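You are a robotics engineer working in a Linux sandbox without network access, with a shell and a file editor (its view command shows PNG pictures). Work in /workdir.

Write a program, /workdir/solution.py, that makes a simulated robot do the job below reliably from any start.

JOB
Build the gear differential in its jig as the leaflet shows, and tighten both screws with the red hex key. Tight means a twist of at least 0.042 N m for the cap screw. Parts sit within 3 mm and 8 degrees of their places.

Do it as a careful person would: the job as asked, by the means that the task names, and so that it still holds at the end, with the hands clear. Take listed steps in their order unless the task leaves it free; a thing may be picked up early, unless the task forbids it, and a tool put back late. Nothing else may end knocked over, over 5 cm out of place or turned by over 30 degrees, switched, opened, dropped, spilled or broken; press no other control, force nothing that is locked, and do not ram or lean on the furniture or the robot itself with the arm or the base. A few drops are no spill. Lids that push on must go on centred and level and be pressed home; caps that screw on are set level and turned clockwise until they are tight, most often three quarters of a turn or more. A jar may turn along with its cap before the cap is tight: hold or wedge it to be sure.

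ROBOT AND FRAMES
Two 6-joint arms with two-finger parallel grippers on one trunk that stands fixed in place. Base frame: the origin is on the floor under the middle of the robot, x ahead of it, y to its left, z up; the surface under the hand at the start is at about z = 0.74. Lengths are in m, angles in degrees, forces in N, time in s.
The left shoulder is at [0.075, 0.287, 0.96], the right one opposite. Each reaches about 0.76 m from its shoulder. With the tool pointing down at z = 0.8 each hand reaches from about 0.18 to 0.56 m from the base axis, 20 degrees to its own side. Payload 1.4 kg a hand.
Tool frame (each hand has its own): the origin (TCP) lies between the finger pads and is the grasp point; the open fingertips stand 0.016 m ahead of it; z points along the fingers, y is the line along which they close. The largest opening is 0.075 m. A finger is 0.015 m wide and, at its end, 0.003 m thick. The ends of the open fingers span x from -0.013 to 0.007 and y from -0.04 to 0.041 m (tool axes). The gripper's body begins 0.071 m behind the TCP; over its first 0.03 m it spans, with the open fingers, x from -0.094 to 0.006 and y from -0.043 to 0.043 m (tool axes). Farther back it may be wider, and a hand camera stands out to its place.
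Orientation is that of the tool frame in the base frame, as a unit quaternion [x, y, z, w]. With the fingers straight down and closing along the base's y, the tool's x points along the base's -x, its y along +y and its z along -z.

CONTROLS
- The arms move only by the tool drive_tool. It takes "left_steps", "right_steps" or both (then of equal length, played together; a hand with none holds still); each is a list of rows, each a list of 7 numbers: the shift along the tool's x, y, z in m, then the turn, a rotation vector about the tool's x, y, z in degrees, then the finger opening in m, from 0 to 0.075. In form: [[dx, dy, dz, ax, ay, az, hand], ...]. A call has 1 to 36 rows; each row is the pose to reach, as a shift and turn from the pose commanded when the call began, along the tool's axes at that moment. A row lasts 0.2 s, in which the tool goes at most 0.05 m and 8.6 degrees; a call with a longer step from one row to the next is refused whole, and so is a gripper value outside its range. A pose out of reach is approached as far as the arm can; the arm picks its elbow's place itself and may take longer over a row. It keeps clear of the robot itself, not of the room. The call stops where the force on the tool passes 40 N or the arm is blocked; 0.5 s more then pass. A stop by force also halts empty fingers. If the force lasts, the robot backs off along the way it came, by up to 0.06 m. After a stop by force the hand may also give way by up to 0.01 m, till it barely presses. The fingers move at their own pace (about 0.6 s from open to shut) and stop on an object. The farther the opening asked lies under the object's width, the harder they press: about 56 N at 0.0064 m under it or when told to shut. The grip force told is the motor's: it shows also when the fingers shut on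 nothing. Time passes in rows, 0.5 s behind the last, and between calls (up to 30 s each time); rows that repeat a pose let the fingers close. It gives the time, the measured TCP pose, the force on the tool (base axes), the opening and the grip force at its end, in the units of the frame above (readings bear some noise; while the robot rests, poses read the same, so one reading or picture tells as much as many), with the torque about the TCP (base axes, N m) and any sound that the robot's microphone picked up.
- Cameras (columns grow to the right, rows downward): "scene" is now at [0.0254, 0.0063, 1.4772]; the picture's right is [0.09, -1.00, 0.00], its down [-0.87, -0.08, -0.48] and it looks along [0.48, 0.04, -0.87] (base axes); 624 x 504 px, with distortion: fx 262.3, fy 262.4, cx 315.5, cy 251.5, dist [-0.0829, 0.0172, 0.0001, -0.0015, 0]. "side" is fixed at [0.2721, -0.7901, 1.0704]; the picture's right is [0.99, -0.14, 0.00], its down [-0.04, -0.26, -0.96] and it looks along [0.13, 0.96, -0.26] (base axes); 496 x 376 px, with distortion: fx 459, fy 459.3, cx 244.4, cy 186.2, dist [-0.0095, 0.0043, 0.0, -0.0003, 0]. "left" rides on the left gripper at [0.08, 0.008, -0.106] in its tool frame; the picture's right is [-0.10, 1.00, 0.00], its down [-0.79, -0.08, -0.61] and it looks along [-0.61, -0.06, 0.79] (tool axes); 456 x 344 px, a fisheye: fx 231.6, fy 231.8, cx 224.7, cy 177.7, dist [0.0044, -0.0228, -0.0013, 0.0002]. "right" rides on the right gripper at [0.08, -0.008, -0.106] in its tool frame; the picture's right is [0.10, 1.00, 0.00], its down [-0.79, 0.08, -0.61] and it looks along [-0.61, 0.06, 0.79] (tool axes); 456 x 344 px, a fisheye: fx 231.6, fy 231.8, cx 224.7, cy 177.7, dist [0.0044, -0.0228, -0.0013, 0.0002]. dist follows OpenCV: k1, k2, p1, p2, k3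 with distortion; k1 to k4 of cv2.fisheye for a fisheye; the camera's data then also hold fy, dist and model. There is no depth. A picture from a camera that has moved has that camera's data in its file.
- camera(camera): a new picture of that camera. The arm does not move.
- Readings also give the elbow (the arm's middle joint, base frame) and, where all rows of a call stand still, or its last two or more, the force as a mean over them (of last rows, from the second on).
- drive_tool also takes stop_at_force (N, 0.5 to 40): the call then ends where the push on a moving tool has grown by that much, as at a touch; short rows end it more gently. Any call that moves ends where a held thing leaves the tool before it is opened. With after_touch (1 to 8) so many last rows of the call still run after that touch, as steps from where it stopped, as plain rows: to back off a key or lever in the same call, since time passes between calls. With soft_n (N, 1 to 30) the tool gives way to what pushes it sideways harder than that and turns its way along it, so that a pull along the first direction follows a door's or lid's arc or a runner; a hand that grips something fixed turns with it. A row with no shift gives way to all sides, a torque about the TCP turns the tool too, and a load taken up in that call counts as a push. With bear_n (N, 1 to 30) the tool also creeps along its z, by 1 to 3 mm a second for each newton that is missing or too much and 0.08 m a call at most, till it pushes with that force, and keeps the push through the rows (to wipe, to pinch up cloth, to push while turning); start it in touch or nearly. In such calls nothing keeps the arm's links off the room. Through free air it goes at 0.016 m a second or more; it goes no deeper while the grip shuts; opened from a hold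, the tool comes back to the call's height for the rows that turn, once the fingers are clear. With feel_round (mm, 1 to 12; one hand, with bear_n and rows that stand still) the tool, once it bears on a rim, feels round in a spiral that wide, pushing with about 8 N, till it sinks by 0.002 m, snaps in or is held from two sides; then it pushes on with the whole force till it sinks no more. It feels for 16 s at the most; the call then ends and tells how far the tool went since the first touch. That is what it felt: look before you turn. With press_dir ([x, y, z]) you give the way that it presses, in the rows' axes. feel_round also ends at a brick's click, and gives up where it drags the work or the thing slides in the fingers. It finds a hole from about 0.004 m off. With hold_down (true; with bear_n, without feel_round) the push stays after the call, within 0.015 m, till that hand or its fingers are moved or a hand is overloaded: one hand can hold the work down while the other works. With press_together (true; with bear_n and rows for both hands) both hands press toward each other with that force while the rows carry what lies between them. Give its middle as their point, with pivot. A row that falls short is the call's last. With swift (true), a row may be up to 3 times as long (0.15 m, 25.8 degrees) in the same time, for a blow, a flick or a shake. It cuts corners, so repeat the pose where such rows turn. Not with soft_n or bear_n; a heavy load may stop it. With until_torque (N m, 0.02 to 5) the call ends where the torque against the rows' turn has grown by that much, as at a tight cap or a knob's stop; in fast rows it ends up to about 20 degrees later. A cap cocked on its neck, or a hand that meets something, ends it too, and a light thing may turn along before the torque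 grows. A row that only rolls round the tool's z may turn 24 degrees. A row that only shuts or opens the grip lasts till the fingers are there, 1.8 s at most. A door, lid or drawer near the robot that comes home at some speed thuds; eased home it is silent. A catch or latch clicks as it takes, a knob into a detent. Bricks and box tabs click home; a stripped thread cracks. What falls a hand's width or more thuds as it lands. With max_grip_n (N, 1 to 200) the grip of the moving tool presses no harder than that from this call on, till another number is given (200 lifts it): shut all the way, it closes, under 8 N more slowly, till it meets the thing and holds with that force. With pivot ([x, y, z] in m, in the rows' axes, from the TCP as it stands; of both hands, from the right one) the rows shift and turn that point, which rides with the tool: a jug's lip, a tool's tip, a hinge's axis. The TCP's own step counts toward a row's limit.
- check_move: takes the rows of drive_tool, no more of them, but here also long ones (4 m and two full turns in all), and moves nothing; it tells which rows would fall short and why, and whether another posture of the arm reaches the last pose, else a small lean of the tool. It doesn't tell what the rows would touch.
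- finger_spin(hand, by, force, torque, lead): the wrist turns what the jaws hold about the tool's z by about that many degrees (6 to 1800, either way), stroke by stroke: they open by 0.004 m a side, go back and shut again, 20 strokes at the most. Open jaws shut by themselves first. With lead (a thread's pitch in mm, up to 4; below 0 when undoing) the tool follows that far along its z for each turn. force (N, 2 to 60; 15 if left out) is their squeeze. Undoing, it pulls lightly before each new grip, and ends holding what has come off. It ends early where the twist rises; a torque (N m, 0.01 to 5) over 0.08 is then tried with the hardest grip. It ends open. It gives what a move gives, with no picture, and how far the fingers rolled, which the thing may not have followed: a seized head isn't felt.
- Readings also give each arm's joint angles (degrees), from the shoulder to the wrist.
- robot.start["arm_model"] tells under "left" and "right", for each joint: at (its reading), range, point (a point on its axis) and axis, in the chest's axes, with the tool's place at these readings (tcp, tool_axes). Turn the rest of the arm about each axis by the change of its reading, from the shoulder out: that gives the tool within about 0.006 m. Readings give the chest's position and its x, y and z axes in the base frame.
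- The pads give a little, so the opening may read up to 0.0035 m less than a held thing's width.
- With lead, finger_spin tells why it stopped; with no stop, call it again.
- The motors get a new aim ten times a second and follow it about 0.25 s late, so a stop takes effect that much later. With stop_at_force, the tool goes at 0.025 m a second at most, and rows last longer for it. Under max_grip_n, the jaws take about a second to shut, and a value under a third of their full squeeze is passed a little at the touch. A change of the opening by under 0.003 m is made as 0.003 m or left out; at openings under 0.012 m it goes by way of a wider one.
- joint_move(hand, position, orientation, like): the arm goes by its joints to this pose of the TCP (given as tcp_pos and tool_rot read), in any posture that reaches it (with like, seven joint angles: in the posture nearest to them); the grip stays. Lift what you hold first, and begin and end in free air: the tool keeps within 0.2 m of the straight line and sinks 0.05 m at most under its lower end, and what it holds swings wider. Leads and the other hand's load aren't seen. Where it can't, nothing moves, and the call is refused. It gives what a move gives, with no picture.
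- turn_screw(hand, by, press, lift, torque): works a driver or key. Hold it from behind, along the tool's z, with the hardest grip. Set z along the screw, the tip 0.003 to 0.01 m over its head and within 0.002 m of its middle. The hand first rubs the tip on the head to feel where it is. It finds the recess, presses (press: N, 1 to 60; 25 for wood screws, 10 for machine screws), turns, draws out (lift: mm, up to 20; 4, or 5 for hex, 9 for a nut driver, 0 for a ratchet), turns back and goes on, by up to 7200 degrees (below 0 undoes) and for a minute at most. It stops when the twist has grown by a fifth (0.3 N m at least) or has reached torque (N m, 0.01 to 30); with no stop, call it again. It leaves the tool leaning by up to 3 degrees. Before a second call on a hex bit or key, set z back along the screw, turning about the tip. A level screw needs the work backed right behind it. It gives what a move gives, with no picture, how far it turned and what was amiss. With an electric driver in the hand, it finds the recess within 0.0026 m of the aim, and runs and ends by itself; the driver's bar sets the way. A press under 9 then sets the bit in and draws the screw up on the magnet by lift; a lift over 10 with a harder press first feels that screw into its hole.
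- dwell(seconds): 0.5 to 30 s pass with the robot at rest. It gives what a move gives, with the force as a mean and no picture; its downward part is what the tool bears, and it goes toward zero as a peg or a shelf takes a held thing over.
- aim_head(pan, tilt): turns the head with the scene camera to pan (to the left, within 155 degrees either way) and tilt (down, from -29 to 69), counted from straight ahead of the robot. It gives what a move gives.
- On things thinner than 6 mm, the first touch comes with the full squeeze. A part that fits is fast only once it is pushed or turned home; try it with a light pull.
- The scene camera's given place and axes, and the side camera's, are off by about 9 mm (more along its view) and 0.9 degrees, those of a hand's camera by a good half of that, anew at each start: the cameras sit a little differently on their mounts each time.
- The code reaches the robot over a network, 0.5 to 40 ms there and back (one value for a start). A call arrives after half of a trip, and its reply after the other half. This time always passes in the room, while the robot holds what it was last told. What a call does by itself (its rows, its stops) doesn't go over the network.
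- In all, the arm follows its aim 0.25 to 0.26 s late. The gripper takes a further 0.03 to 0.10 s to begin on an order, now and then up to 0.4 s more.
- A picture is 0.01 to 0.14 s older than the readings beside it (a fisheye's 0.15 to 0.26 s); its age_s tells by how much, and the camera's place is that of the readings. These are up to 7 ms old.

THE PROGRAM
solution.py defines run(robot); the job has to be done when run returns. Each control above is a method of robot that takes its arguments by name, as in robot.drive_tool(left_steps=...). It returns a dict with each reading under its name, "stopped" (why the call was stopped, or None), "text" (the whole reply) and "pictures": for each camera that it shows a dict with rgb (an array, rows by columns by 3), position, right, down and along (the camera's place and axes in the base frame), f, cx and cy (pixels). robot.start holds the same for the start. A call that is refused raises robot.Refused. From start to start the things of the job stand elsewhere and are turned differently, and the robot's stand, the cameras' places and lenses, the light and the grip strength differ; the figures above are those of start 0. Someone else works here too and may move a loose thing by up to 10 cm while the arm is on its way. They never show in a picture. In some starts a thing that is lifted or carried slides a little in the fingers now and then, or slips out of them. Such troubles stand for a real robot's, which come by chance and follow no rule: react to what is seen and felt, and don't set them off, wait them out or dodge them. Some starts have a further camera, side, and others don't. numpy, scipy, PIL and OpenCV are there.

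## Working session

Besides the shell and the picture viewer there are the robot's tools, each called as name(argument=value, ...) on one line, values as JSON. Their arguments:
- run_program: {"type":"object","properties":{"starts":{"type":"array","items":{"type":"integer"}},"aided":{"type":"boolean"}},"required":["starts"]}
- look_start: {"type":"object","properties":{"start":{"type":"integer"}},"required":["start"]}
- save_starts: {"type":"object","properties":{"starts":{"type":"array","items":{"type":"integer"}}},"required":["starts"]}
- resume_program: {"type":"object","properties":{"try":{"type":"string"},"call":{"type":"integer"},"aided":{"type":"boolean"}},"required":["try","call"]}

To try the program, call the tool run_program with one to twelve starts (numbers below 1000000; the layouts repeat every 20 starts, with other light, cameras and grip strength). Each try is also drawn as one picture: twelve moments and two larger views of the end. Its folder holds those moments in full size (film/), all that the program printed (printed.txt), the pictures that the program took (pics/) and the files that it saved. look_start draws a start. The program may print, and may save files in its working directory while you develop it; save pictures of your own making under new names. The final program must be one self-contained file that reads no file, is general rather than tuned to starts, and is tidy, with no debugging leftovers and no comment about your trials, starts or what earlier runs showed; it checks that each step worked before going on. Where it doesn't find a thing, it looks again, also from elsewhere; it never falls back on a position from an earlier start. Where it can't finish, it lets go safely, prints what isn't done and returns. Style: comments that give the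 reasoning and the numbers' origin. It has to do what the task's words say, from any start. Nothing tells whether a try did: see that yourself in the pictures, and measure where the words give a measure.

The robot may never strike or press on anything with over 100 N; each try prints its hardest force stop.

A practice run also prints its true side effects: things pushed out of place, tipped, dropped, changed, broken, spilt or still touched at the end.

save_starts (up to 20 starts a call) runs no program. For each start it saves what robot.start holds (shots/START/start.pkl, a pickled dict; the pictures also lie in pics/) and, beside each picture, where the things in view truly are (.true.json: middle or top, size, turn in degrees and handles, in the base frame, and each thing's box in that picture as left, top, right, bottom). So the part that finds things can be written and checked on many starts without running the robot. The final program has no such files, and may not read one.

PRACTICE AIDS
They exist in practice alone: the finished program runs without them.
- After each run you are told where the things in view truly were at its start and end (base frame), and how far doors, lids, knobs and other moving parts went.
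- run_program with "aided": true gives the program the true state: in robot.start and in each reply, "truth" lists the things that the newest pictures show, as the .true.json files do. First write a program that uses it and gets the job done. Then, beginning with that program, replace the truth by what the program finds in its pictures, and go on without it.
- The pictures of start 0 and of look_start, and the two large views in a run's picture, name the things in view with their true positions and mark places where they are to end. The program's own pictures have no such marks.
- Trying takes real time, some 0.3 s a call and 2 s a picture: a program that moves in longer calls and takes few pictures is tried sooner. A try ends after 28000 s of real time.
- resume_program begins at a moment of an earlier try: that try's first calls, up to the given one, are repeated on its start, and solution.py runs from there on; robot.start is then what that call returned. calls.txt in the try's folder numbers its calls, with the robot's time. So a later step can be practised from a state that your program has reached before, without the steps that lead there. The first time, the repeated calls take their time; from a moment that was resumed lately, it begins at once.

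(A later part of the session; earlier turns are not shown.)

```bash
cd /workdir; cat src/j_handle.py
```

```text
# ---------------------------------------------------------------------------- taking parts

class Hold:
    """A way to hold a part: the point between the pads (mm along its axis), the width there, and how far the
    fingertips reach past that point; the squeeze, and the closing directions that work (degrees).

    Let go on the table within `sway` degrees of upright the part rights itself; it lies at a tilt of `lying`.
    """

    def __init__(self, height, width, past, sway=0, lying=90, force=200, turns=range(0, 360, 15), flip=False):
        self.point, self.width, self.past = height * MM * Z, width * MM, past * MM
        self.sway, self.lying, self.force, self.turns = sway, lying, force, turns
        self.upright = rx(math.pi) if flip else np.eye(3)
        self.eased = max(self.width + 0.006, 0.014)  # the opening that lets go; under 12 mm the jaws swing wider

    def grip(self, turn, lean, depth=1.0, side=0.0):
        """The tool in the part's frame; `depth` scales the reach past the point, `side` (mm) moves it off the middle."""
        R = self.upright @ pointing([0, 0, 0], turn, lean)[:3, :3]
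        return frame(self.point, R) @ frame([side * MM, 0, depth * self.past - 0.016])

    def tilt(self, R):
        """By how many degrees a part turned by R is off upright."""
        return math.acos(np.clip(R[2, :3] @ self.upright[:, 2], -1, 1)) / RAD

    def has(self, opening):
        """Whether the jaws' reading fits this part; the pads give by up to 2 mm."""
        return -0.003 < opening - self.width < 0.0015


HOLDS = {"case": Hold(31, 54, 8, 8), "lower sun": Hold(32, 28, 4.5, 0, 72),
         "cross": Hold(4.7, 27.8, 2.2, 25, turns=range(0, 360, 90)), "upper sun": Hold(9, 8, 8, 15, 108, flip=True),
         "gasket": Hold(0.75, 54.2, 2.5, 25, force=6), "ring": Hold(16.5, 19.4, 5, 20),
         "first screw": Hold(16, 6.6, 3, 0, 84), "second screw": Hold(16, 6.6, 3, 0, 84),
         "key": Hold(86, 13.2, 20, turns=(0, 180)), "bearing": Hold(4.5, 31.8, 3.5, 25), "cup": Hold(12, 16, 6, 15)}
FALLEN_KEY = Hold(86, 54.5, 5, turns=(90, 270))  # lying flat, only the ends of its handle are free

# Where the full hold has no room, shallower ones and ones by a fingertip's corner may do: depth, side and cost.
VARIANTS = ((1, 0, 0), (0.6, 0, 0.8), (0.6, -3, 1.1), (0.6, 3, 1.1), (0.3, 0, 1.7), (0.3, -3.5, 2), (0.3, 3.5, 2))
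LEANS = [*range(-130, -50, 10), *range(-50, 51, 5), *range(60, 131, 10)]

# `grip` is the tool in the part's frame, `opening` the jaws' on the way there, `place` where the part is to go.
Plan = collections.namedtuple("Plan", "cost hand hold grip opening place")


def backed(T, by):
    """The tool's pose T drawn back half upward and half along itself, square to the closing line."""
    way = Z - T[:3, 2]
    return lifted(T, by * unit(way - (way @ T[:3, 1]) * T[:3, 1]))


def likelier(view, old, new, scene):
    """Whether a picture's colours side with a thing's new pose wherever the old one would look different."""
    px = view.project(np.concatenate([apply(t.T, t.shape.skin) for t in (old, new)]))
    px = np.stack(np.meshgrid(*np.linspace(px.min(0), px.max(0), 70).T), -1).reshape(-1, 2)
    px, rest = px[view.usable(px)], [t for t in scene if t.name != old.name]
    a, b = (trace([t] + rest, view.T[:3, 3], view.rays(px))[1] for t in (old, new))
    differ = norm(a - b, axis=1) > 60
    if differ.sum() < 40:
        return False
    seen = view.sample(px[differ])
    likelier.last = differ.sum(), (norm(seen - b[differ], axis=1) < norm(seen - a[differ], axis=1)).mean()  #dev
    return (norm(seen - b[differ], axis=1) < norm(seen - a[differ], axis=1)).mean() > 0.55


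def sliding(thing, tool, point):
    """The covariance of a thing's pose if it may have slid between the pads and turned about its `point` there."""
    axes = np.kron(np.eye(2), tool[:3, :3])
    axes[:3, 3:] = np.cross(tool[:3, :3].T, thing.centre() - apply(thing.T, point)).T
    return axes @ spread([1.5, 0.2, 2], [0.4, 4, 0.4]) @ axes.T


def slid(view, thing, tool, scene):
    """The pose and its covariance if a picture shows that a thing has slid between the pads, else None."""
    axes, before = np.kron(np.eye(2), tool[:3, :3]), agreement([Edges(view, thing, scene)])
    for size in (1, 2.5) if before < 0.3 else (1,):
        trial = thing.at(thing.T)
        slip = axes @ spread([1.5 * size, 0.3, 2 * size], [1, 5 * size, 1]) @ axes.T + spread([0, 0, 2 * size], 0)
        after, cov = fit_thing(trial, [view], scene, slip)
        likelier.last = None  #dev
        sure = after > max(0.35, before + 0.15) and likelier(view, thing, trial, scene)
        if after > before + 0.1 or before < 0.3: print("   watch %.2f %.2f" % (before, after), (gap(trial.T, thing.T) * SC).round(1), likelier.last, "SLIP" * bool(sure))  #dev
        if sure:
            return trial.T, cov
    return None


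class Handler(Stock):
    """Plans grips, picks parts up with them, and puts them down."""

    def __init__(self, robot):
        super().__init__(robot)
        self.homes, self.tried = {}, []

    def strain(self, hand, T, *more):
        """How awkward a working pose is for the arm, from 0; infinite if it or one of `more` is out of reach."""
        q = hand.joints_for(T, 5 * RAD)
        others = [hand.joints_for(pose, 4 * RAD) for pose in more] if q is not None else [None]
        if any(other is None for other in others):
            return math.inf
        spare = np.minimum(q - hand.chain.lo, hand.chain.hi - q)
        spare[0], spare[2] = spare[0] + 10 * RAD, min(joints[2] for joints in [q] + others) - hand.chain.crank - 18 * RAD
        return np.maximum(0, 1 - spare / (25 * RAD)) ** 2 @ [1, 1, 1.3, 1, 1, 1] + 0.1 * abs(q[5]) + 0.3 * abs(q[4])

    def crowding(self, hand, T, fingers, name):
        """How close a working pose comes to other things than the named one, from 0 to 2.3; infinite if it touches."""
        q = hand.joints_for(T, 2 * RAD)
        room = -1 if q is None else self.room(hand, q, fingers, None, (name, "left", "right"), far=0.009)
        return 1.5 * (math.exp(-room / 0.0025) + math.exp(-room / 0.0007)) if room > 0.0003 else math.inf

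    def plan(self, thing, uses):
        """The cheapest Plan for taking a thing, or None.

        `uses(hand, grip)` lists what the job can do with a grip, each as its cost and the thing's pose at its place.
        Reach is quickly checked and room slowly, so room is checked in the order of the other costs.
        """
        hold = FALLEN_KEY if thing.name == "key" and thing.T[2, 2] < 0.7 else HOLDS[thing.name]
        options, best, least = [], None, 2.0
        for hand, lean, turn in itertools.product(self.hands, LEANS, hold.turns):
            grip = hold.grip(turn, lean)
            T = thing.T @ grip
            if T[2, 2] < -0.4 and abs(T[2, 1]) < 0.62:
                cost = self.strain(hand, T, backed(T, 0.05), lifted(T, 0.04)) + abs(lean) / 25 + 2 * (1 + T[2, 2])
                # A way that was tried before has failed, so one at least 25 degrees from it is preferred.
                cost += sum(1.5 for who, R in self.tried if who is hand and (R * T[:3, :3]).sum() > 2.8)
                options += [(cost + more + variant[2], hand, (turn, lean, *variant[:2]), place)
                            for more, place in (uses(hand, grip) if cost < math.inf else ()) for variant in VARIANTS]
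        openings = {min(0.075, max(0.014, hold.width + gap)): cost for gap, cost in ((0.016, 0), (0.009, 0.3))}
        swept = {opening: finger_shape(hold.width, opening) for opening in [*openings, hold.eased]}
        loose, takes, leaves = finger_shape(hold.width + 0.003), {}, {}

        def taking(hand, T):
            fingers, palm, _ = hand.body(T, loose)
            if apart(fingers, thing, 0.002) > 0.0001 and apart(palm, thing, 0.005) > 0.004:
                for opening, cost in openings.items():
                    cost += self.crowding(hand, T, swept[opening], thing.name)
                    if cost < math.inf and self.crowding(hand, backed(T, 0.016), swept[opening], thing.name) < math.inf:
                        yield cost, opening

        for cost, hand, way, place in sorted(options, key=lambda option: option[0]):
            if best and cost + 0.6 * least > best.cost:
                break
            grip = hold.grip(*way)
            if (hand, way) not in takes:
                takes[hand, way] = min(taking(hand, thing.T @ grip), default=(math.inf, None))
            tight, opening = takes[hand, way]
            if opening:
                key = hand, *(place @ grip).round(4).ravel()
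                if key not in leaves:
                    leaves[key] = self.crowding(hand, place @ grip, swept[hold.eased], thing.name)
                tight += leaves[key]
                least = min(least, tight)
                if cost + tight < (best.cost if best else math.inf):
                    best = Plan(cost + tight, hand, hold, grip, opening, place)
        return best

    def placing(self, places, rise):
        """The `uses` for `plan` when a thing is to come down from `rise` above to any of some poses."""
        rated = {}

        def uses(hand, grip):
            for place in places:
                T = place @ grip
                key = hand, *T.round(4).ravel()
                if key not in rated:
                    rated[key] = self.strain(hand, T, lifted(T, rise))
                if rated[key] < math.inf:
                    yield rated[key], place
        return uses

    def free_spots(self, name):
        """Three bare places on the table, as far from other things as may be, that both hands reach well."""
        xy = np.stack(np.meshgrid(np.arange(0.25, 0.52, 0.02), np.arange(-0.16, 0.17, 0.02)), -1).reshape(-1, 2)
        xy = xy[within(self.table, xy, 0.05)]
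        pts = np.c_[xy, np.full(len(xy), TABLE + 0.005)]
        clear = np.min([norm(xy[:, None] - apply(t.T, t.shape.skin[::3])[:, :2], axis=2).min(1)
                        for t in [*self.things.values(), *self.walls] if t.name != name], 0)
        clear[np.min([self.things[mark].distance(pts) for mark in MARKS], 0) < 0] = 0
        cost = 6 * np.exp(-clear / 0.035) + [sum(min(1.5, self.strain(
            hand, pointing(p + 0.04 * Z, bearing(hand.chain.base, p)))) for hand in self.hands) for p in pts]
        spots = []
        for _ in range(3):
            spots.append(pts[cost.argmin()])
            cost += 9 * (norm(pts - spots[-1], axis=1) < 0.09)
        return spots

    def resting(self, thing, most=4):
        """The `uses` for `plan` when a thing is to be put on a free spot: upright if that can be done, else lying."""
        hold, spots, rated = HOLDS[thing.name], self.free_spots(thing.name), {}

        def rest(spot, roll, pitch, grip):
            T = pointing(spot, roll, pitch) @ inv(grip)
            return lifted(T, np.r_[(spot - thing.at(T).centre())[:2], TABLE - lowest(thing.at(T))])

        def ways(hand, grip):
            for pitch in range(-60, 61, 5):
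                tilt = hold.tilt(pointing(Z, 0, pitch) @ inv(grip))
                cost = tilt / 25 + 3 * (hold.sway == 0) if tilt < hold.sway + 2.6 else 5 if abs(tilt - hold.lying) < 8 else None
                for i, roll in itertools.product(range(len(spots)), range(0, 360, 20)) if cost is not None else ():
                    T = rest(spots[i], roll, pitch, grip) @ grip
                    yield cost + 0.7 * i + 2 * (1 + T[2, 2]) + self.strain(hand, T, lifted(T, 0.04), backed(T, 0.04)), i, roll, pitch

        def uses(hand, grip):
            key = hand, *(grip[2, :3]).round(3)
            if key not in rated:
                # The best way of each quarter turn, as the room may rule some out.
                found = sorted(way for way in ways(hand, grip) if way[0] < math.inf)
                rated[key] = sorted({(way[1], way[2] // 40): way for way in found[::-1]}.values())[:most]
            return [(cost, rest(spots[i], roll, pitch, grip)) for cost, i, roll, pitch in rated[key]]
        return uses

    def confirm(self, hand, thing):
        score = self.look(hand, thing).scores[thing.name]
        if score is not None and score < 0.13:
            raise Trouble(f"the {thing.name} is no longer where it was")

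    def take(self, thing, plan):
        """Picks a thing up and lifts it clear of whatever it stood in."""
        _, hand, hold, grip, opening, _ = plan
        dev_plan(thing, plan)  #dev
        allow, near = np.r_[0.7 * MM, 0.7 * MM, 1.0 * MM, [1.5 * RAD] * 3], min(hold.past, 0.01) + 0.014
        self.park(self.other(hand))
        hand.jaws, hand.hold = opening, hold
        self.tried.append((hand, (thing.T @ grip)[:3, :3]))
        self.travel(hand, backed(thing.T @ grip, 0.045))
        self.confirm(hand, thing)
        hand.slide(backed(thing.T @ grip, near))
        self.confirm(hand, thing)
        hand.settle(backed(thing.T @ grip, near), thing.centre(), allow * [2, 2, 4, 1, 1, 1], 3)
        hand.slide(backed(thing.T @ grip, 0.002), 0.008)
        for _ in range(2):
            self.look(hand, thing)
            hand.settle(thing.T @ grip, apply(thing.T, hold.point), allow)
        hand.grip(0, hold.force)
        print("gripped", hand.opening, (gap(hand.tool(), thing.T @ grip) * SC).round(1))  #dev
        self.homes[thing.name], self.sightings[thing.name] = thing.T.copy(), []
        for board in MARKS[1:]:
            self.world.loosen(self.things[board], spread([0.2, 0.2, 0], [0, 0, 0.1]))
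        if not hold.has(hand.opening):
            hand.grip(opening)
            self.world.loosen(thing, spread(1.5, 3))
            raise Trouble(f"the grip on the {thing.name} failed")

        # The pads centre the part and square it; a round one keeps its turn about its own axis.
        held = inv(hand.tool()) @ thing.T
        point, axis, turn = apply(held, hold.point), held[:3, 2], np.cross(held[:3, :3] @ grip[:3, 1], Y)
        turn -= (turn @ axis) * axis * (len(hold.turns) > 4)
        thing.T = hand.tool() @ frame(point * [1, 0, 1], rot(turn)) @ frame(-point) @ held
        axes = np.kron(np.eye(2), hand.tool()[:3, :3])
        self.world.put(thing, axes @ spread([0.4, 0.5, 0.4], [1.5, 1, 1.5]) @ axes.T, hand)
        self.look(hand, *[thing] * (thing.name != "key"))
        hand.withdraw(lifted(hand.tool(), 0.048 if thing.name == "key" else 0.035))
        self.watch(hand, True)
        print("in hand", hand.opening, (gap(inv(hand.tool()) @ thing.T @ grip, np.eye(4)) * SC).round(1))  #dev

    def watch(self, hand, measure=False):
        """Looks, and checks in that picture that the held part has not slid in the fingers.

        The hand's camera always sees the part from the same side, so its errors would add up from picture to
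        picture; the part is measured anew only where it has plainly moved, or if that is asked for. Of the key
        it sees only the handle, which tells too little of the tip.
        """
        thing = self.world.held(hand)
        if not hand.hold.has(hand.opening):
            raise Trouble(f"the {thing.name} has slipped out")
        view = self.look(hand)
        if thing.name == "key":
            return
        moved = slid(view, thing, hand.tool(), self.world.scene(hand))
        if moved:
            thing.T, hand.unsure = moved[0], True
            self.world.put(thing, moved[1] + spread(0.2, 0.5), hand)
        elif measure:
            self.world.measure(hand, view, thing, PRESENT)
        view.cache = {}

    def observe(self, hand, point, doubt=1):
        """Has the other hand look at the held part near `point`; the holding hand's camera can't tell its distance."""
        thing, other = self.world.held(hand), self.other(hand)
        self.watch(hand)
        if thing.name == "key":
            cov = sliding(thing, hand.tool(), hand.hold.point)
        else:
            ray, cov = unit(thing.centre() - (hand.tool() @ hand.eye())[:3, 3]), spread(0.4, [1, 1, 0.5])
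            cov[:3, :3] += np.outer(ray, ray) * (2 * MM) ** 2
        before = self.world.grips[thing.name][1]  #dev
        # Hands get closest side by side, so the part is viewed near the picture's edge.
        for course, slope in ((0, 20), (25, 35), (-25, 35)):
            self.world.loosen(thing, cov * doubt ** 2)
            views = self.behold(other, point, course, slope, 0.26, thing, across=-math.copysign(0.9, other.chain.base[1]))
            if views and (views[0].scores[thing.name] or 0) > 0.35:
                break
        self.watch(hand, True)
        print("   observed", (gap(thing.T, hand.tool() @ before) * SC).round(1), "at point", ((apply(thing.T @ inv(hand.tool() @ before), point) - point) * 1e3).round(1))  #dev
        self.park(other)
        hand.unsure = False

    def let_go(self, hand, T, cov, rise=0.04):
        """Opens the fingers, takes the part to be at T from now on, and draws the hand up."""
        thing = self.world.held(hand)
        for _ in range(3):
            hand.grip(hand.hold.eased)
            if hand.opening > hand.hold.eased - 0.0012:
                break
            # Fingertips that can't open are inside a bore and would lift what is round them, so they rise a little first.
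            print("   blocked", hand.opening)  #dev
            hand.grip(max(0, hand.hold.width - 0.004))
            hand.withdraw(lifted(hand.tool(), 0.003))
        thing.T, hand.unsure = T.copy(), False
        self.world.put(thing, cov)
        self.last_seen[thing.name] = thing.centre()
        hand.withdraw(backed(hand.tool(), rise))

    def set_down(self, hand, T):
        """Stands the held thing down at T, on the table or a board."""
        thing = self.world.held(hand)

        def goal(up):
            return lifted(T @ inv(self.world.grips[thing.name][1]), up)

        self.travel(hand, goal(0.035))
        self.watch(hand)
        hand.slide(goal(0.005), 0.01)
        self.watch(hand)
        hand.settle(goal(0.003), T[:3, 3], np.r_[3 * MM, 3 * MM, 1.5 * MM, [1.5 * RAD] * 3], 4)
        hand.touch_down(thing.centre(), lowest(thing) - lowest(thing.at(T)) + 0.001, 1)
        print("   set down", (gap(thing.T, T) * SC).round(1))  #dev
        self.let_go(hand, thing.T, spread(2, 5))

    def put_aside(self, hand, prospect=lambda thing: 0):
        """Puts the held thing on a free spot, or failing that where it was taken from.

        `prospect` tells the cost of going on from a place where the thing would be lying.
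        """
        thing, grip = self.world.held(hand), inv(self.load(hand)[1])
        fingers, best = finger_shape(hand.hold.width, hand.hold.eased), (40, self.homes[thing.name])
        for cost, T in self.resting(thing, 27)(hand, grip):
            cost += self.crowding(hand, T @ grip, fingers, thing.name)
            if cost + 3 < best[0] and HOLDS[thing.name].tilt(T) > 45:
                cost += max(3, prospect(thing.at(T)))
            elif HOLDS[thing.name].tilt(T) > 45:
                continue
            print("   rest", round(cost, 1), (T[:3, 3] * 1e3).round(), T[:3, 2].round(1))  #dev
            best = min(best, (cost, T), key=lambda rest: rest[0])
        self.set_down(hand, best[1])
```

```bash
cd /workdir; cat src/k_fit.py src/m_job.py src/f_motion.py
```

```text
# ---------------------------------------------------------------------------- putting parts in

class Fit:
    """How a part sits on its base and gets there, in mm.

    `at` is its frame in the base's, `folds` the number of turns about its axis that are as good. It begins to
    engage at each of the `heights` over its seat, and is let go at `drop`, where the fingers would meet the case.
    `twist` (degrees) is how far it is wiggled if it does not go in, `push` (N) how hard it is pressed home.
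    """

    def __init__(self, base, at, folds, heights, drop=0, twist=0, push=0):
        self.base, self.at, self.folds, self.twist, self.push = base, at, folds, twist * RAD, push
        self.heights, self.drop = np.array(heights) * MM, drop * MM


ROUND = 24  # folds that stand for any turn
FITS = {"case": Fit("jig", spot(0, 0, 28.5, 90), 2, [14.3], twist=5),
        "lower sun": Fit("case", spot(0, 0, -10.3), ROUND, [29.8], 25.3),
        "cross": Fit("case", spot(0, 0, 31.5, 45), 4, [8.8], 5.8, 5),
        "upper sun": Fit("case", spot(0, 0, 73.3) @ frame(R=rx(math.pi)), ROUND, [3], 1.5),
        "gasket": Fit("case", spot(0, 0, 38.3), 4, [5.7], 3),
        "ring": Fit("case", spot(0, 0, 39.8), 4, [33.5, 4.2], twist=4),
        "first screw": Fit("ring", spot(PITCH / MM, 0, -2.3), ROUND, [9.5]),
        "second screw": Fit("ring", spot(PITCH / MM, 0, -2.3, 180), ROUND, [9.5]),
        "bearing": Fit("ring", spot(0, 0, 9.9), ROUND, [11.1], push=20),
        "cup": Fit("ring", spot(0, 0, 21.2), ROUND, [12.3], twist=35, push=15)}
GAP = 2.5 * MM  # a part is lined up this far over where it engages; heights are known to about a millimetre
# Where a part is offered, against the aim, while it does not go in: holes take it from about 0.5 mm off.
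OFFERS = [np.zeros(3)] * 2 + [rz((a + 40 * r) * RAD) @ X * r * MM for r in (0.7, 1.4) for a in (0, 180, 60, 240, 120, 300)]


class Fitter(Handler):
    """Puts the parts in, and checks each."""

    def __init__(self, robot):
        super().__init__(robot)
        self.fits, self.done = dict(FITS), []

    def seat(self, name, fold=0):
        """A part's place on its base as that is known now. The base stands level."""
        fit, base = self.fits[name], self.things[self.fits[name].base]
        T = frame(base.centre(), rz(heading(base.T))) @ frame(-base.shape.mid)
        return T @ fit.at @ frame(R=rz(2 * math.pi * fold / fit.folds))

    def headroom(self, name):
        """The height over its seat at which a part passes 15 mm over all that is built there."""
        seat = self.seat(name)
        top = max([TABLE] + [apply(t.T, t.shape.skin)[:, 2].max() for t in self.things.values()
                             if t.name in self.done and norm((t.centre() - seat[:3, 3])[:2]) < 0.06])
        return 0.015 + max(self.fits[name].heights[0] + GAP, top - lowest(self.things[name].at(seat)))

    def unsettle(self, turn=0.8):
        """Allows for the case's play in the jig, a millimetre and two or three degrees, after it was touched."""
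        for name in self.firm[len(MARKS):]:
            self.world.loosen(self.things[name], spread([0.5, 0.5, 0.05], [0.05, 0.05, turn]))

    def line_up(self, hand, goal, foot, allow, height=GAP, rounds=2):
        """Brings the tool to `height` over the pose goal(), on the arc along which touch_down will take it there.

        `foot` is the point of the held thing that has to be exact.
        """
        thing = self.world.held(hand)
        for _ in range(rounds):
            self.watch(hand)
            if hand.unsure:
                self.observe(hand, apply(thing.T, foot))
            point = apply(goal() @ self.load(hand)[1], foot)
            way = hand.downward(point)
            hand.settle(lifted(goal(), way * height / way[2]), point + way * height / way[2], allow)

    def enter(self, hand, name, fold, height, floor):
        """Gets the held part started where it engages, at `height` over its seat, and takes it down to `floor`."""
        thing, fit = self.things[name], self.fits[name]
        foot = Z * (thing.shape.lo if thing.T[2, 2] > 0 else thing.shape.hi)
        allow = np.r_[0.3 * MM, 0.3 * MM, MM, RAD, RAD, (0.7 if 1 < fit.folds < ROUND else 3) * RAD]

        def goal(up):
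            return lifted(self.seat(name, fold) @ inv(self.load(hand)[1]), offer + up * Z)

        def over():
            return thing.T[2, 3] - self.seat(name)[2, 3]

        for count, offer in enumerate(OFFERS):
            hand.slide(goal(height + GAP + 0.002), 0.008, count == 0)
            hand.unsure |= count in (1, 8)
            self.line_up(hand, lambda: goal(height), foot, allow)
            print("   hover", count, (gap(thing.T, self.seat(name, fold)) * SC).round(1), end="")  #dev
            hand.touch_down(apply(thing.T, foot), over() - height + 0.0015, 1.5)
            print(" touch", (gap(thing.T, self.seat(name, fold)) * SC).round(1), end="")  #dev
            hand.slide(goal(floor - 0.001), 0.003, False)
            print(" down", (gap(thing.T, self.seat(name, fold)) * SC).round(1), hand.force)  #dev
            for start, end in ((0, 1), (1, 0), (0, -1), (-1, 0)) if fit.twist else ():
                if over() > floor + 0.0018:
                    hand.press_round(goal(floor), apply(thing.T, foot), start * fit.twist, end * fit.twist, 3)
                    print("   twist", (gap(thing.T, self.seat(name, fold)) * SC).round(1), hand.force)  #dev
            self.unsettle()
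            if over() < floor + 0.0018:
                return
        hand.withdraw(lifted(hand.tool(), 0.01))
        raise Trouble(f"the {name} does not go in")

    def insert(self, hand, name, fold):
        thing, fit = self.things[name], self.fits[name]
        self.travel(hand, lifted(self.seat(name, fold) @ inv(self.load(hand)[1]), self.headroom(name)))
        self.watch(hand, True)
        hand.unsure |= name == "key"
        for height in fit.heights:
            self.enter(hand, name, fold, height, max(fit.drop, height - 0.006))
        # Folds are alike, so the part's axes are now counted like its base's; a round part keeps its own.
        seat = self.seat(name)
        seat = turned(seat, seat[:3, 3], (heading(thing.T) - heading(seat)) * (fit.folds == ROUND))
        if fit.heights[-1] - 0.006 > fit.drop:
            hand.slide(lifted(hand.tool(), (seat - thing.T)[:3, 3] + (fit.drop - 0.001) * Z), 0.004, False)
        print("   home", (gap(thing.T, seat) * SC).round(1), hand.force)  #dev
        if name == "key" and thing.T[2, 3] > seat[2, 3] + fit.drop + 0.006:
            raise Trouble("the key sticks high in its holder")
        if name in SCREWS:
            # A screw's tip tends to stay on the edge of the gasket's hole, 2.3 mm short of the thread.
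            hand.stir(thing.T[:3, 3], 3, 3)
            print("   stirred", (gap(thing.T, seat) * SC).round(1), hand.force)  #dev
            hand.touch_down(thing.centre(), 0, 0)
        if fit.push:
            hand.touch_down(thing.centre(), 0, fit.push)
            print("   pushed", (gap(thing.T, seat) * SC).round(1), hand.force)  #dev
            hand.touch_down(thing.centre(), 0, 0)
        self.unsettle()
        self.let_go(hand, seat, spread([0.6, 0.6, 0.3], [0.3, 0.3, 1.5]), max(0.03, self.headroom(name) - fit.drop))

    def appraise(self, thing, views):
        """Fits a part that has been put in, at its seat and above. Returns the score, the part as fitted and its covariance."""
        # Only a screw's head shows, which tells nothing of its tilt; but a screw that leans has its head off.
        loose = spread(1.5, 0.01) if thing.name in SCREWS else spread([1.5, 1.5, 2], [5, 5, 3])
        scene, best = [t for t in self.things.values() if t is not thing], None
        for up in np.r_[0, 0.004:self.fits[thing.name].heights[0] + GAP:0.005]:
            trial = thing.at(lifted(thing.T, up))
            score, cov = fit_thing(trial, views, scene, loose)
            print("   inspect %.0f: %.2f" % (up * 1e3, score), (gap(trial.T, thing.T) * SC).round(1), "off", ((trial.centre() - apply(self.seat(thing.name), thing.shape.mid)) * 1e3).round(1))  #dev
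            # The fingers felt it go home, so another place has to fit clearly better.
            if not best or score > best[0] + 0.12:
                best = score, trial, cov
            if best[0] > 0.5:
                break
        return best

    def sits(self, thing):
        """Whether a part is at its seat, as far as the pictures can tell; one that rests on a dowel leans 6 degrees."""
        off = thing.centre() - apply(self.seat(thing.name), thing.shape.mid)
        if thing.name == "lower sun":
            return abs(off[2]) < 3.5 * MM  # little of it shows, but it gets that deep only with its shaft in the bore
        return (abs(off[2]) < 2.4 * MM and norm(off[:2]) < (2.2 if thing.name in SCREWS else 3.5) * MM
                and HOLDS[thing.name].tilt(thing.T) < (4.5 if thing.name in ("gasket", "ring") else 8))

    def inspect(self, hand, name):
        """Looks at a part that has been put in, from more sides if it seems amiss. Raises Trouble if it is."""
        thing, views = self.things[name], []
        for turns in ((-40, 40), (0, 80, -80)):
            views += self.look_round(thing.centre(), turns, 20 if name == "lower sun" else 40, 0.18, thing, hand=hand)
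            gone = [view.scores["case"] < 0.12 for view in views if "case" in view.scores]
            if name not in ("case", "key") and len(gone) > 1 and all(gone):
                raise Spoilt("the case has left the jig")
            score, trial, cov = self.appraise(thing, views)
            dev_thing(self, name, "placed")  #dev
            if score > 0.3 and self.sits(trial):
                return
        if score > 0.3:
            self.world.put(trial, cov + spread(0.5, 1))
            raise Trouble(f"the {name} does not sit right")
        # It can't be made out here; unless it turns up on the table, the fingers' word has to do.
        try:
            self.hunt(name)
        except Trouble:
            self.world.put(thing, spread(0.6, 1))
        else:
            raise Trouble(f"the {name} has fallen off")

    def fetch(self, name):
        """Takes a part so that it can be put in. Returns the hand and the fold of the seat.

        A part that lies awkwardly is first stood up on a free spot, unless it would hardly stay standing;
        if it can't even be stood up from where it lies, it is laid down elsewhere.
        """
        fit, hold = self.fits[name], HOLDS[name]

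        def plans(thing):
            direct = self.plan(thing, self.placing(seats, self.headroom(name) - fit.drop))
            awkward = not direct or hold.sway and hold.tilt(thing.T) > 15 and abs(direct.grip[2, 2]) < math.cos(27 * RAD)
            detour = self.plan(thing, self.resting(thing)) if awkward and name != "key" else None
            return direct, None if direct and detour and hold.tilt(detour.place) > 45 else detour

        def prospect(thing):
            direct, detour = plans(thing)
            return detour.cost + 2 if detour else direct.cost if direct else 20

        for rounds_left in (3, 2, 1, 0):
            thing = self.study(name)
            seats = [lifted(self.seat(name, fold), fit.drop) for fold in range(fit.folds)]
            direct, detour = plans(thing)
            if detour and rounds_left:
                self.take(thing, detour)
                self.tried.pop()
                self.put_aside(detour.hand, prospect)
            elif direct:
                self.take(thing, direct)
                return direct.hand, [seat is direct.place for seat in seats].index(True)
            else:
                break
        raise Trouble(f"no grip on the {name}")

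    def put_in(self, name):
        hand, fold = self.fetch(name)
        self.insert(hand, name, fold)
        self.inspect(hand, name)
        if name in ("case", "ring"):
            self.firm.append(name)


# ---------------------------------------------------------------------------- the whole job

class Builder(Tightener):
    """Takes the leaflet's steps in their order, and each again after a mishap."""

    def steps(self):
        names = list(FITS)
        return ([(name, self.put_in, name) for name in names[:8]] + [(name + " tight", self.tighten, name) for name in SCREWS]
                + [("key back", self.return_key)] + [(name, self.put_in, name) for name in names[8:]])

    def recover(self):
        """After a mishap: forgets what is lost, gets the hands clear, and puts down what is held but the key."""
        for hand in self.hands:
            thing = self.world.held(hand)
            if thing and not hand.hold.has(hand.opening):
                self.last_seen[thing.name] = thing.centre()
                self.world.forget(thing.name)
                hand.grip(hand.hold.eased)
            if not hand.exact:
                hand.resync()
            if hand.tool()[2, 3] < 0.93:
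                hand.withdraw(lifted(hand.tool(), 0.04) if self.world.held(hand) else backed(hand.tool(), 0.04))
        self.unsettle()
        for hand in self.hands:
            if self.world.held(hand) and hand is not self.key_hand():
                self.put_aside(hand)

    def attempt(self, step, *arguments):
        self.tried = []
        for count in range(ATTEMPTS):
            try:
                if count:
                    self.recover()
                return step(*arguments)
            except Trouble as trouble:
                if isinstance(trouble, Spoilt) or count == ATTEMPTS - 1:
                    raise
                self.stand += 0.008 * isinstance(trouble, TooNear)
                print(f"{trouble}; trying again")

    def build(self):
        if self.table is None:
            self.attempt(self.take_stock)
            dev_mark(self, "stock")  #dev
        for title, *step in self.steps():
            if title not in self.done:
                self.attempt(*step)
                self.done.append(title)
                dev_mark(self, title)  #dev

    def tidy(self):
        """Leaves nothing in the hands and takes them clear, as far as each of these steps can be done."""
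        def stow_key(way):
            if self.key_hand():
                self.recover()
                way()

        steps = [self.recover, lambda: stow_key(self.return_key), lambda: stow_key(lambda: self.put_aside(self.key_hand()))]
        for step in steps + [lambda: self.park(self.left), lambda: self.park(self.right)]:
            try:
                step()
            except Trouble as trouble:
                print(trouble)


ATTEMPTS = 6


def run(robot):
    builder = Builder(robot)
    try:
        builder.build()
    except Trouble as trouble:
        print(f"Stopped, as {trouble}. Not done:", ", ".join(step[0] for step in builder.steps() if step[0] not in builder.done))
    builder.tidy()


# ---------------------------------------------------------------------------- moving

class Trouble(Exception):
    """A step did not work out."""


class TooNear(Trouble):
    """The robot would not go that near its own body."""


class Spoilt(Trouble):
    """What was built has come apart, so trying the step again is of no use."""


def between(A, B, f):
    return nudge(A, gap(B, A) * f)


def lifted(T, by):
    """T moved by a vector, or straight up by a number."""
    return frame(T[:3, 3] + (by * Z if np.isscalar(by) else by), T[:3, :3])


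def turned(T, point, angle):
    """T turned about the vertical through a point."""
    return frame(point, rz(angle)) @ frame(-point) @ T


def heading(T):
    return math.atan2(T[1, 0], T[0, 0])


class Hand(Arm):
    """Drives one arm against its friction.

    A joint stays put until its command is about BAND ahead, then follows that far behind. So the command leads
    each joint by its band while it is to move, and returns to the joint afterwards.
    """

    BAND = np.array([0.3, 1.9, 0.85, 1.1, 0.9, 0.7]) * RAD
    STIFFNESS = np.array([80, 80, 80, 10, 10, 10])  # N m per radian, from pressing on the table
    SCATTER = np.array([0.06, 0.25, 0.4, 0.15, 0.1, 0.1]) * RAD  # of a small step, as the joint breaks free

    def __init__(self, robot, name):
        super().__init__(robot.start, name)
        self.robot, self.world = robot, None
        self.hold, self.unsure = None, False  # how it holds a part, and whether that needs a second look
        self.aim, self.exact, self.jaws = self.chain.fk(self.q), False, min(self.opening, 0.075)
        # Friction differs from arm to arm, so these are learnt as it moves, for either way round: the lead
        # while gliding, and the lead that breaks a joint free in a short or a long kick.
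        self.band = np.array([self.BAND * 0.85] * 2)
        self.stiction = np.array([[self.BAND * 1.35] * 2, [self.BAND * [1.5, 0.9, 1, 1, 1, 1]] * 2])

    def call(self, control, **arguments):
        try:
            reply = getattr(self.robot, control)(**arguments)
        except self.robot.Refused as refusal:
            raise Trouble(str(refusal))
        self.world.read(reply)
        return reply

    def resync(self):
        """Makes the commanded pose known again, after a stop or a control that chose its own way. Free air only."""
        for rise in (0, 0.004, 0.01):
            T = lifted(self.chain.fk(self.q), rise)
            try:
                self.call("joint_move", hand=self.name, position=T[:3, 3].tolist(), like=self.chain.reading(self.q),
                          orientation=Rotation.from_matrix(T[:3, :3]).as_quat().tolist())
                self.aim, self.exact = T, True
                return
            except Trouble:
                continue

    def play(self, commands):
        """Runs rows through these commanded joints. Returns the last reply."""
        poses = [self.aim]
        for q in commands:
            T, last = self.chain.fk(np.clip(q, self.chain.lo + 0.003, self.chain.hi - 0.003)), poses[-1]
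            step = gap(T, last)
            n = math.ceil(max(norm(step[:3]) / 0.048, norm(step[3:]) / (8.3 * RAD), 1e-9))
            poses += [between(last, T, (i + 1) / n) for i in range(n)]
        for first in range(0, len(poses) - 1, 36):
            part = [inv(poses[first]) @ T for T in poses[first + 1:first + 37]]
            rows = [[*D[:3, 3], *(rotvec(D) / RAD), self.jaws] for D in part]
            reply = self.call("drive_tool", **{self.name + "_steps": np.array(rows).tolist()})
            if reply["stopped"] or "out of reach" in reply["text"]:
                self.aim, self.exact = self.chain.fk(self.q), False
                kind = TooNear if "robot's body" in reply["text"] else Trouble
                raise kind(reply["stopped"] or f"the {self.name} arm fell short")
        self.aim = poses[-1]
        return reply

    def lead(self, q, force, tip):
        """How far the command must lie beyond the joints q to exert `force` at the point `tip` of the tool."""
        T, pts, axes = self.chain.links(q)
        return np.cross(axes, apply(T, tip) - pts) @ force / self.STIFFNESS

    def follow(self, poses):
        """The joints for a row of true poses."""
        path = [self.joints_for(T, 1.5 * RAD) for T in poses]
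        if any(q is None for q in path):
            raise Trouble(f"the {self.name} arm can't reach there")

    def line(self, goal):
        """True poses along the straight line from here to `goal`."""
        start = self.tool()
        step = gap(goal, start)
        n = math.ceil(max(norm(step[:3]) / 0.008, norm(step[3:]) / (4 * RAD), 1e-9))
        return [between(start, goal, (i + 1) / n) for i in range(n)]

    def paced(self, path, pace):
        """The joint path from the present pose, cut into rows of `pace` metres that start and end gently."""
        path = np.array([self.q] + list(path))
        poses = [self.chain.fk(q) for q in path]
        steps = np.array([gap(b, a) for a, b in zip(poses, poses[1:])])
        # A nearly stretched arm begins to swing if its elbow is hurried, so the elbow's way counts for more there.
        elbow = 0.2 * np.abs(np.diff(path[:, 2])) / np.sin((path[1:, 2] - self.chain.crank).clip(0.1, math.pi / 2))
        length = np.max([norm(steps[:, :3], axis=1), 0.3 * norm(steps[:, 3:], axis=1), elbow], 0)
        length = np.r_[0, np.cumsum(length + 1e-9)]
        n = math.ceil(length[-1] / pace)
        speed = np.minimum(1, np.minimum(np.arange(1, n + 3), np.arange(n + 2, 0, -1)) / 2.5) if n > 1 else np.ones(1)
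        marks = np.r_[0, np.cumsum(speed)] / speed.sum() * length[-1]
        return np.array([np.interp(marks, length, column) for column in path.T]).T

    def led(self, path):
        """The commands that take the joints along a path (after its first point) in spite of their friction."""
        way = np.clip(np.diff(path, axis=0) / (0.04 * RAD), -1, 1)
        return path[1:] + way * np.where(way > 0, self.band[1], self.band[0])

    def glide(self, path, pace=0.03, free=True):
        """Follows a joint path and comes to rest, so that a picture taken next is a still one."""
        path = self.paced(path, pace)
        commands = list(self.led(path))
        reply = self.play(commands + commands[-1:] * 2 + [path[-1]])
        if self.exact and free:
            last = path[-1] - path[max(0, len(path) - 5)]
            which = (last > 0).astype(int), range(6)
            clear = (np.abs(last) > 0.5 * RAD) & (last * (path[-1] - path[-2]) > 0.03 * RAD * np.abs(last))
            self.band[which] += 0.5 * np.clip((path[-1] - self.q) * np.sign(last), -0.8 * RAD, 0.8 * RAD) * clear
            self.band = np.clip(self.band, 0.3 * self.BAND, 1.8 * self.BAND)
        if (np.abs(self.q - path[-1]) > self.BAND + 1.2 * RAD).any():
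            print("glide off", self.name, (self.q - path[-1]) / RAD, reply["stopped"], reply["text"][:200].split("left_tcp")[0])  #dev
        return reply

    def slide(self, goal, pace=0.02, free=True):
        return self.glide(self.follow(self.line(goal)), pace, free)

    def withdraw(self, goal):
        """Slides toward `goal` as far as the arm can."""
        poses = list(itertools.takewhile(lambda T: self.joints_for(T, 1.5 * RAD) is not None, self.line(goal)))
        if poses:
            self.glide(self.follow(poses), 0.01, False)

    def inch(self, step):
        """Turns joints by small amounts, each with a short kick that barely breaks it free."""
        before, long = self.q, (np.abs(step) > 0.7 * RAD) | (np.arange(6) == 0)
        which, gain = (long.astype(int), (step > 0).astype(int), range(6)), np.where(long, 1.0, 0.5)
        kick, rows = np.sign(step) * self.stiction[which] + step / gain, np.where(long, 3, 1)
        self.play([before + np.where(rows > i, kick, step) for i in range(rows[step != 0].max() + 2)])
        short = np.abs(step) - np.sign(step) * (self.q - before)
        self.stiction[which] += 0.5 * np.clip(short / gain, -0.4 * RAD, 0.4 * RAD)
        self.stiction = np.clip(self.stiction, 0.5 * self.BAND, 2.4 * self.BAND)

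    def settle(self, goal, point, allow, tries=8):
        """Brings the tool to the true pose `goal` within `allow` (shift at `point`, turn; base axes).

        Each round uses only the joints whose gain outweighs their scatter. Returns whether it got there.
        """
        for _ in range(tries):
            T = self.tool()
            tip = apply(inv(goal), point)
            error = np.r_[point - apply(T, tip), gap(goal, T)[3:]] / allow
            if np.abs(error).max() < 1 or _ == tries - 1: print("  settle", _, (error * allow * SC).round(2))  #dev
            if np.abs(error).max() < 1:
                return True
            J = self.chain.jacobian(self.q)
            J[:3] += np.cross(J[3:].T, apply(T, tip) - T[:3, 3]).T
            J, best = J / allow[:, None], (3 * norm(error) ** 2, None)
            for choice in range(1, 64):
                used = np.array([choice >> j & 1 for j in range(6)], bool)
                step = np.zeros(6)
                step[used] = np.linalg.solve(J[:, used].T @ J[:, used] + np.eye(used.sum()) * (0.2 / RAD) ** 2, J[:, used].T @ error)
                cost = 3 * norm(error - J @ step) ** 2 + ((J * self.SCATTER)[:, used] ** 2).sum()
                if cost < best[0]:
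                    best = cost, step
            if best[0] > 2.7 * norm(error) ** 2:
                print("  settle gives up", _, (error * allow * SC).round(2))  #dev
                break
            self.inch(best[1])
        return False

    def downward(self, point):
        """How a point that rides on the tool moves as the shoulder joint alone turns by a radian."""
        _, pts, axes = self.chain.links(self.q)
        return np.cross(axes[1], point - pts[1])

    def touch_down(self, point, depth, force):
        """Lowers a point on the tool by `depth` and bears on with `force`.

        Joints that start together break free at different moments, which sends the tool a millimetre astray.
        The shoulder alone keeps to its arc.
        """
        q, tip = self.q, apply(inv(self.tool()), point)
        step = np.eye(6)[1] * (self.band[1, 1] - depth / self.downward(point)[2])
        self.play([q + step + self.lead(q, -push * Z, tip) for push in (force / 3, force)])

    def stir(self, point, push, force):
        """Bears down on a point of the tool with `force`, while a sideways `push` goes round and round it."""
        q, tip = self.q, apply(inv(self.tool()), point)
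        pushes = [push * rz(a * RAD) @ X for a in range(0, 541, 45)] + [0, 0]
        self.play([q + self.lead(q, side - force * Z, tip) for side in pushes])

    def press_round(self, T, point, start, end, force):
        """Turns the tool round the vertical through a point on it, bearing down there.

        The angles count from the pose T. Whatever the tool is now off that way is made up for as it goes.
        """
        share = np.linspace(0, 1, 2 + int(abs(end - start) / (6.7 * RAD)))
        path, tip = self.follow(turned(T, point, start + (end - start) * f) for f in share), apply(inv(T), point)
        path += np.outer(1 - share, self.q - path[0])
        commands = [command + self.lead(q, -force * Z, tip) for q, command in zip(path[1:], self.led(path))]
        self.play(commands + commands[-1:])

    def grip(self, opening, force=200, wait=5):
        self.jaws = opening
        return self.call("drive_tool", **{self.name + "_steps": [[0, 0, 0, 0, 0, 0, opening]] * wait}, max_grip_n=force)
```

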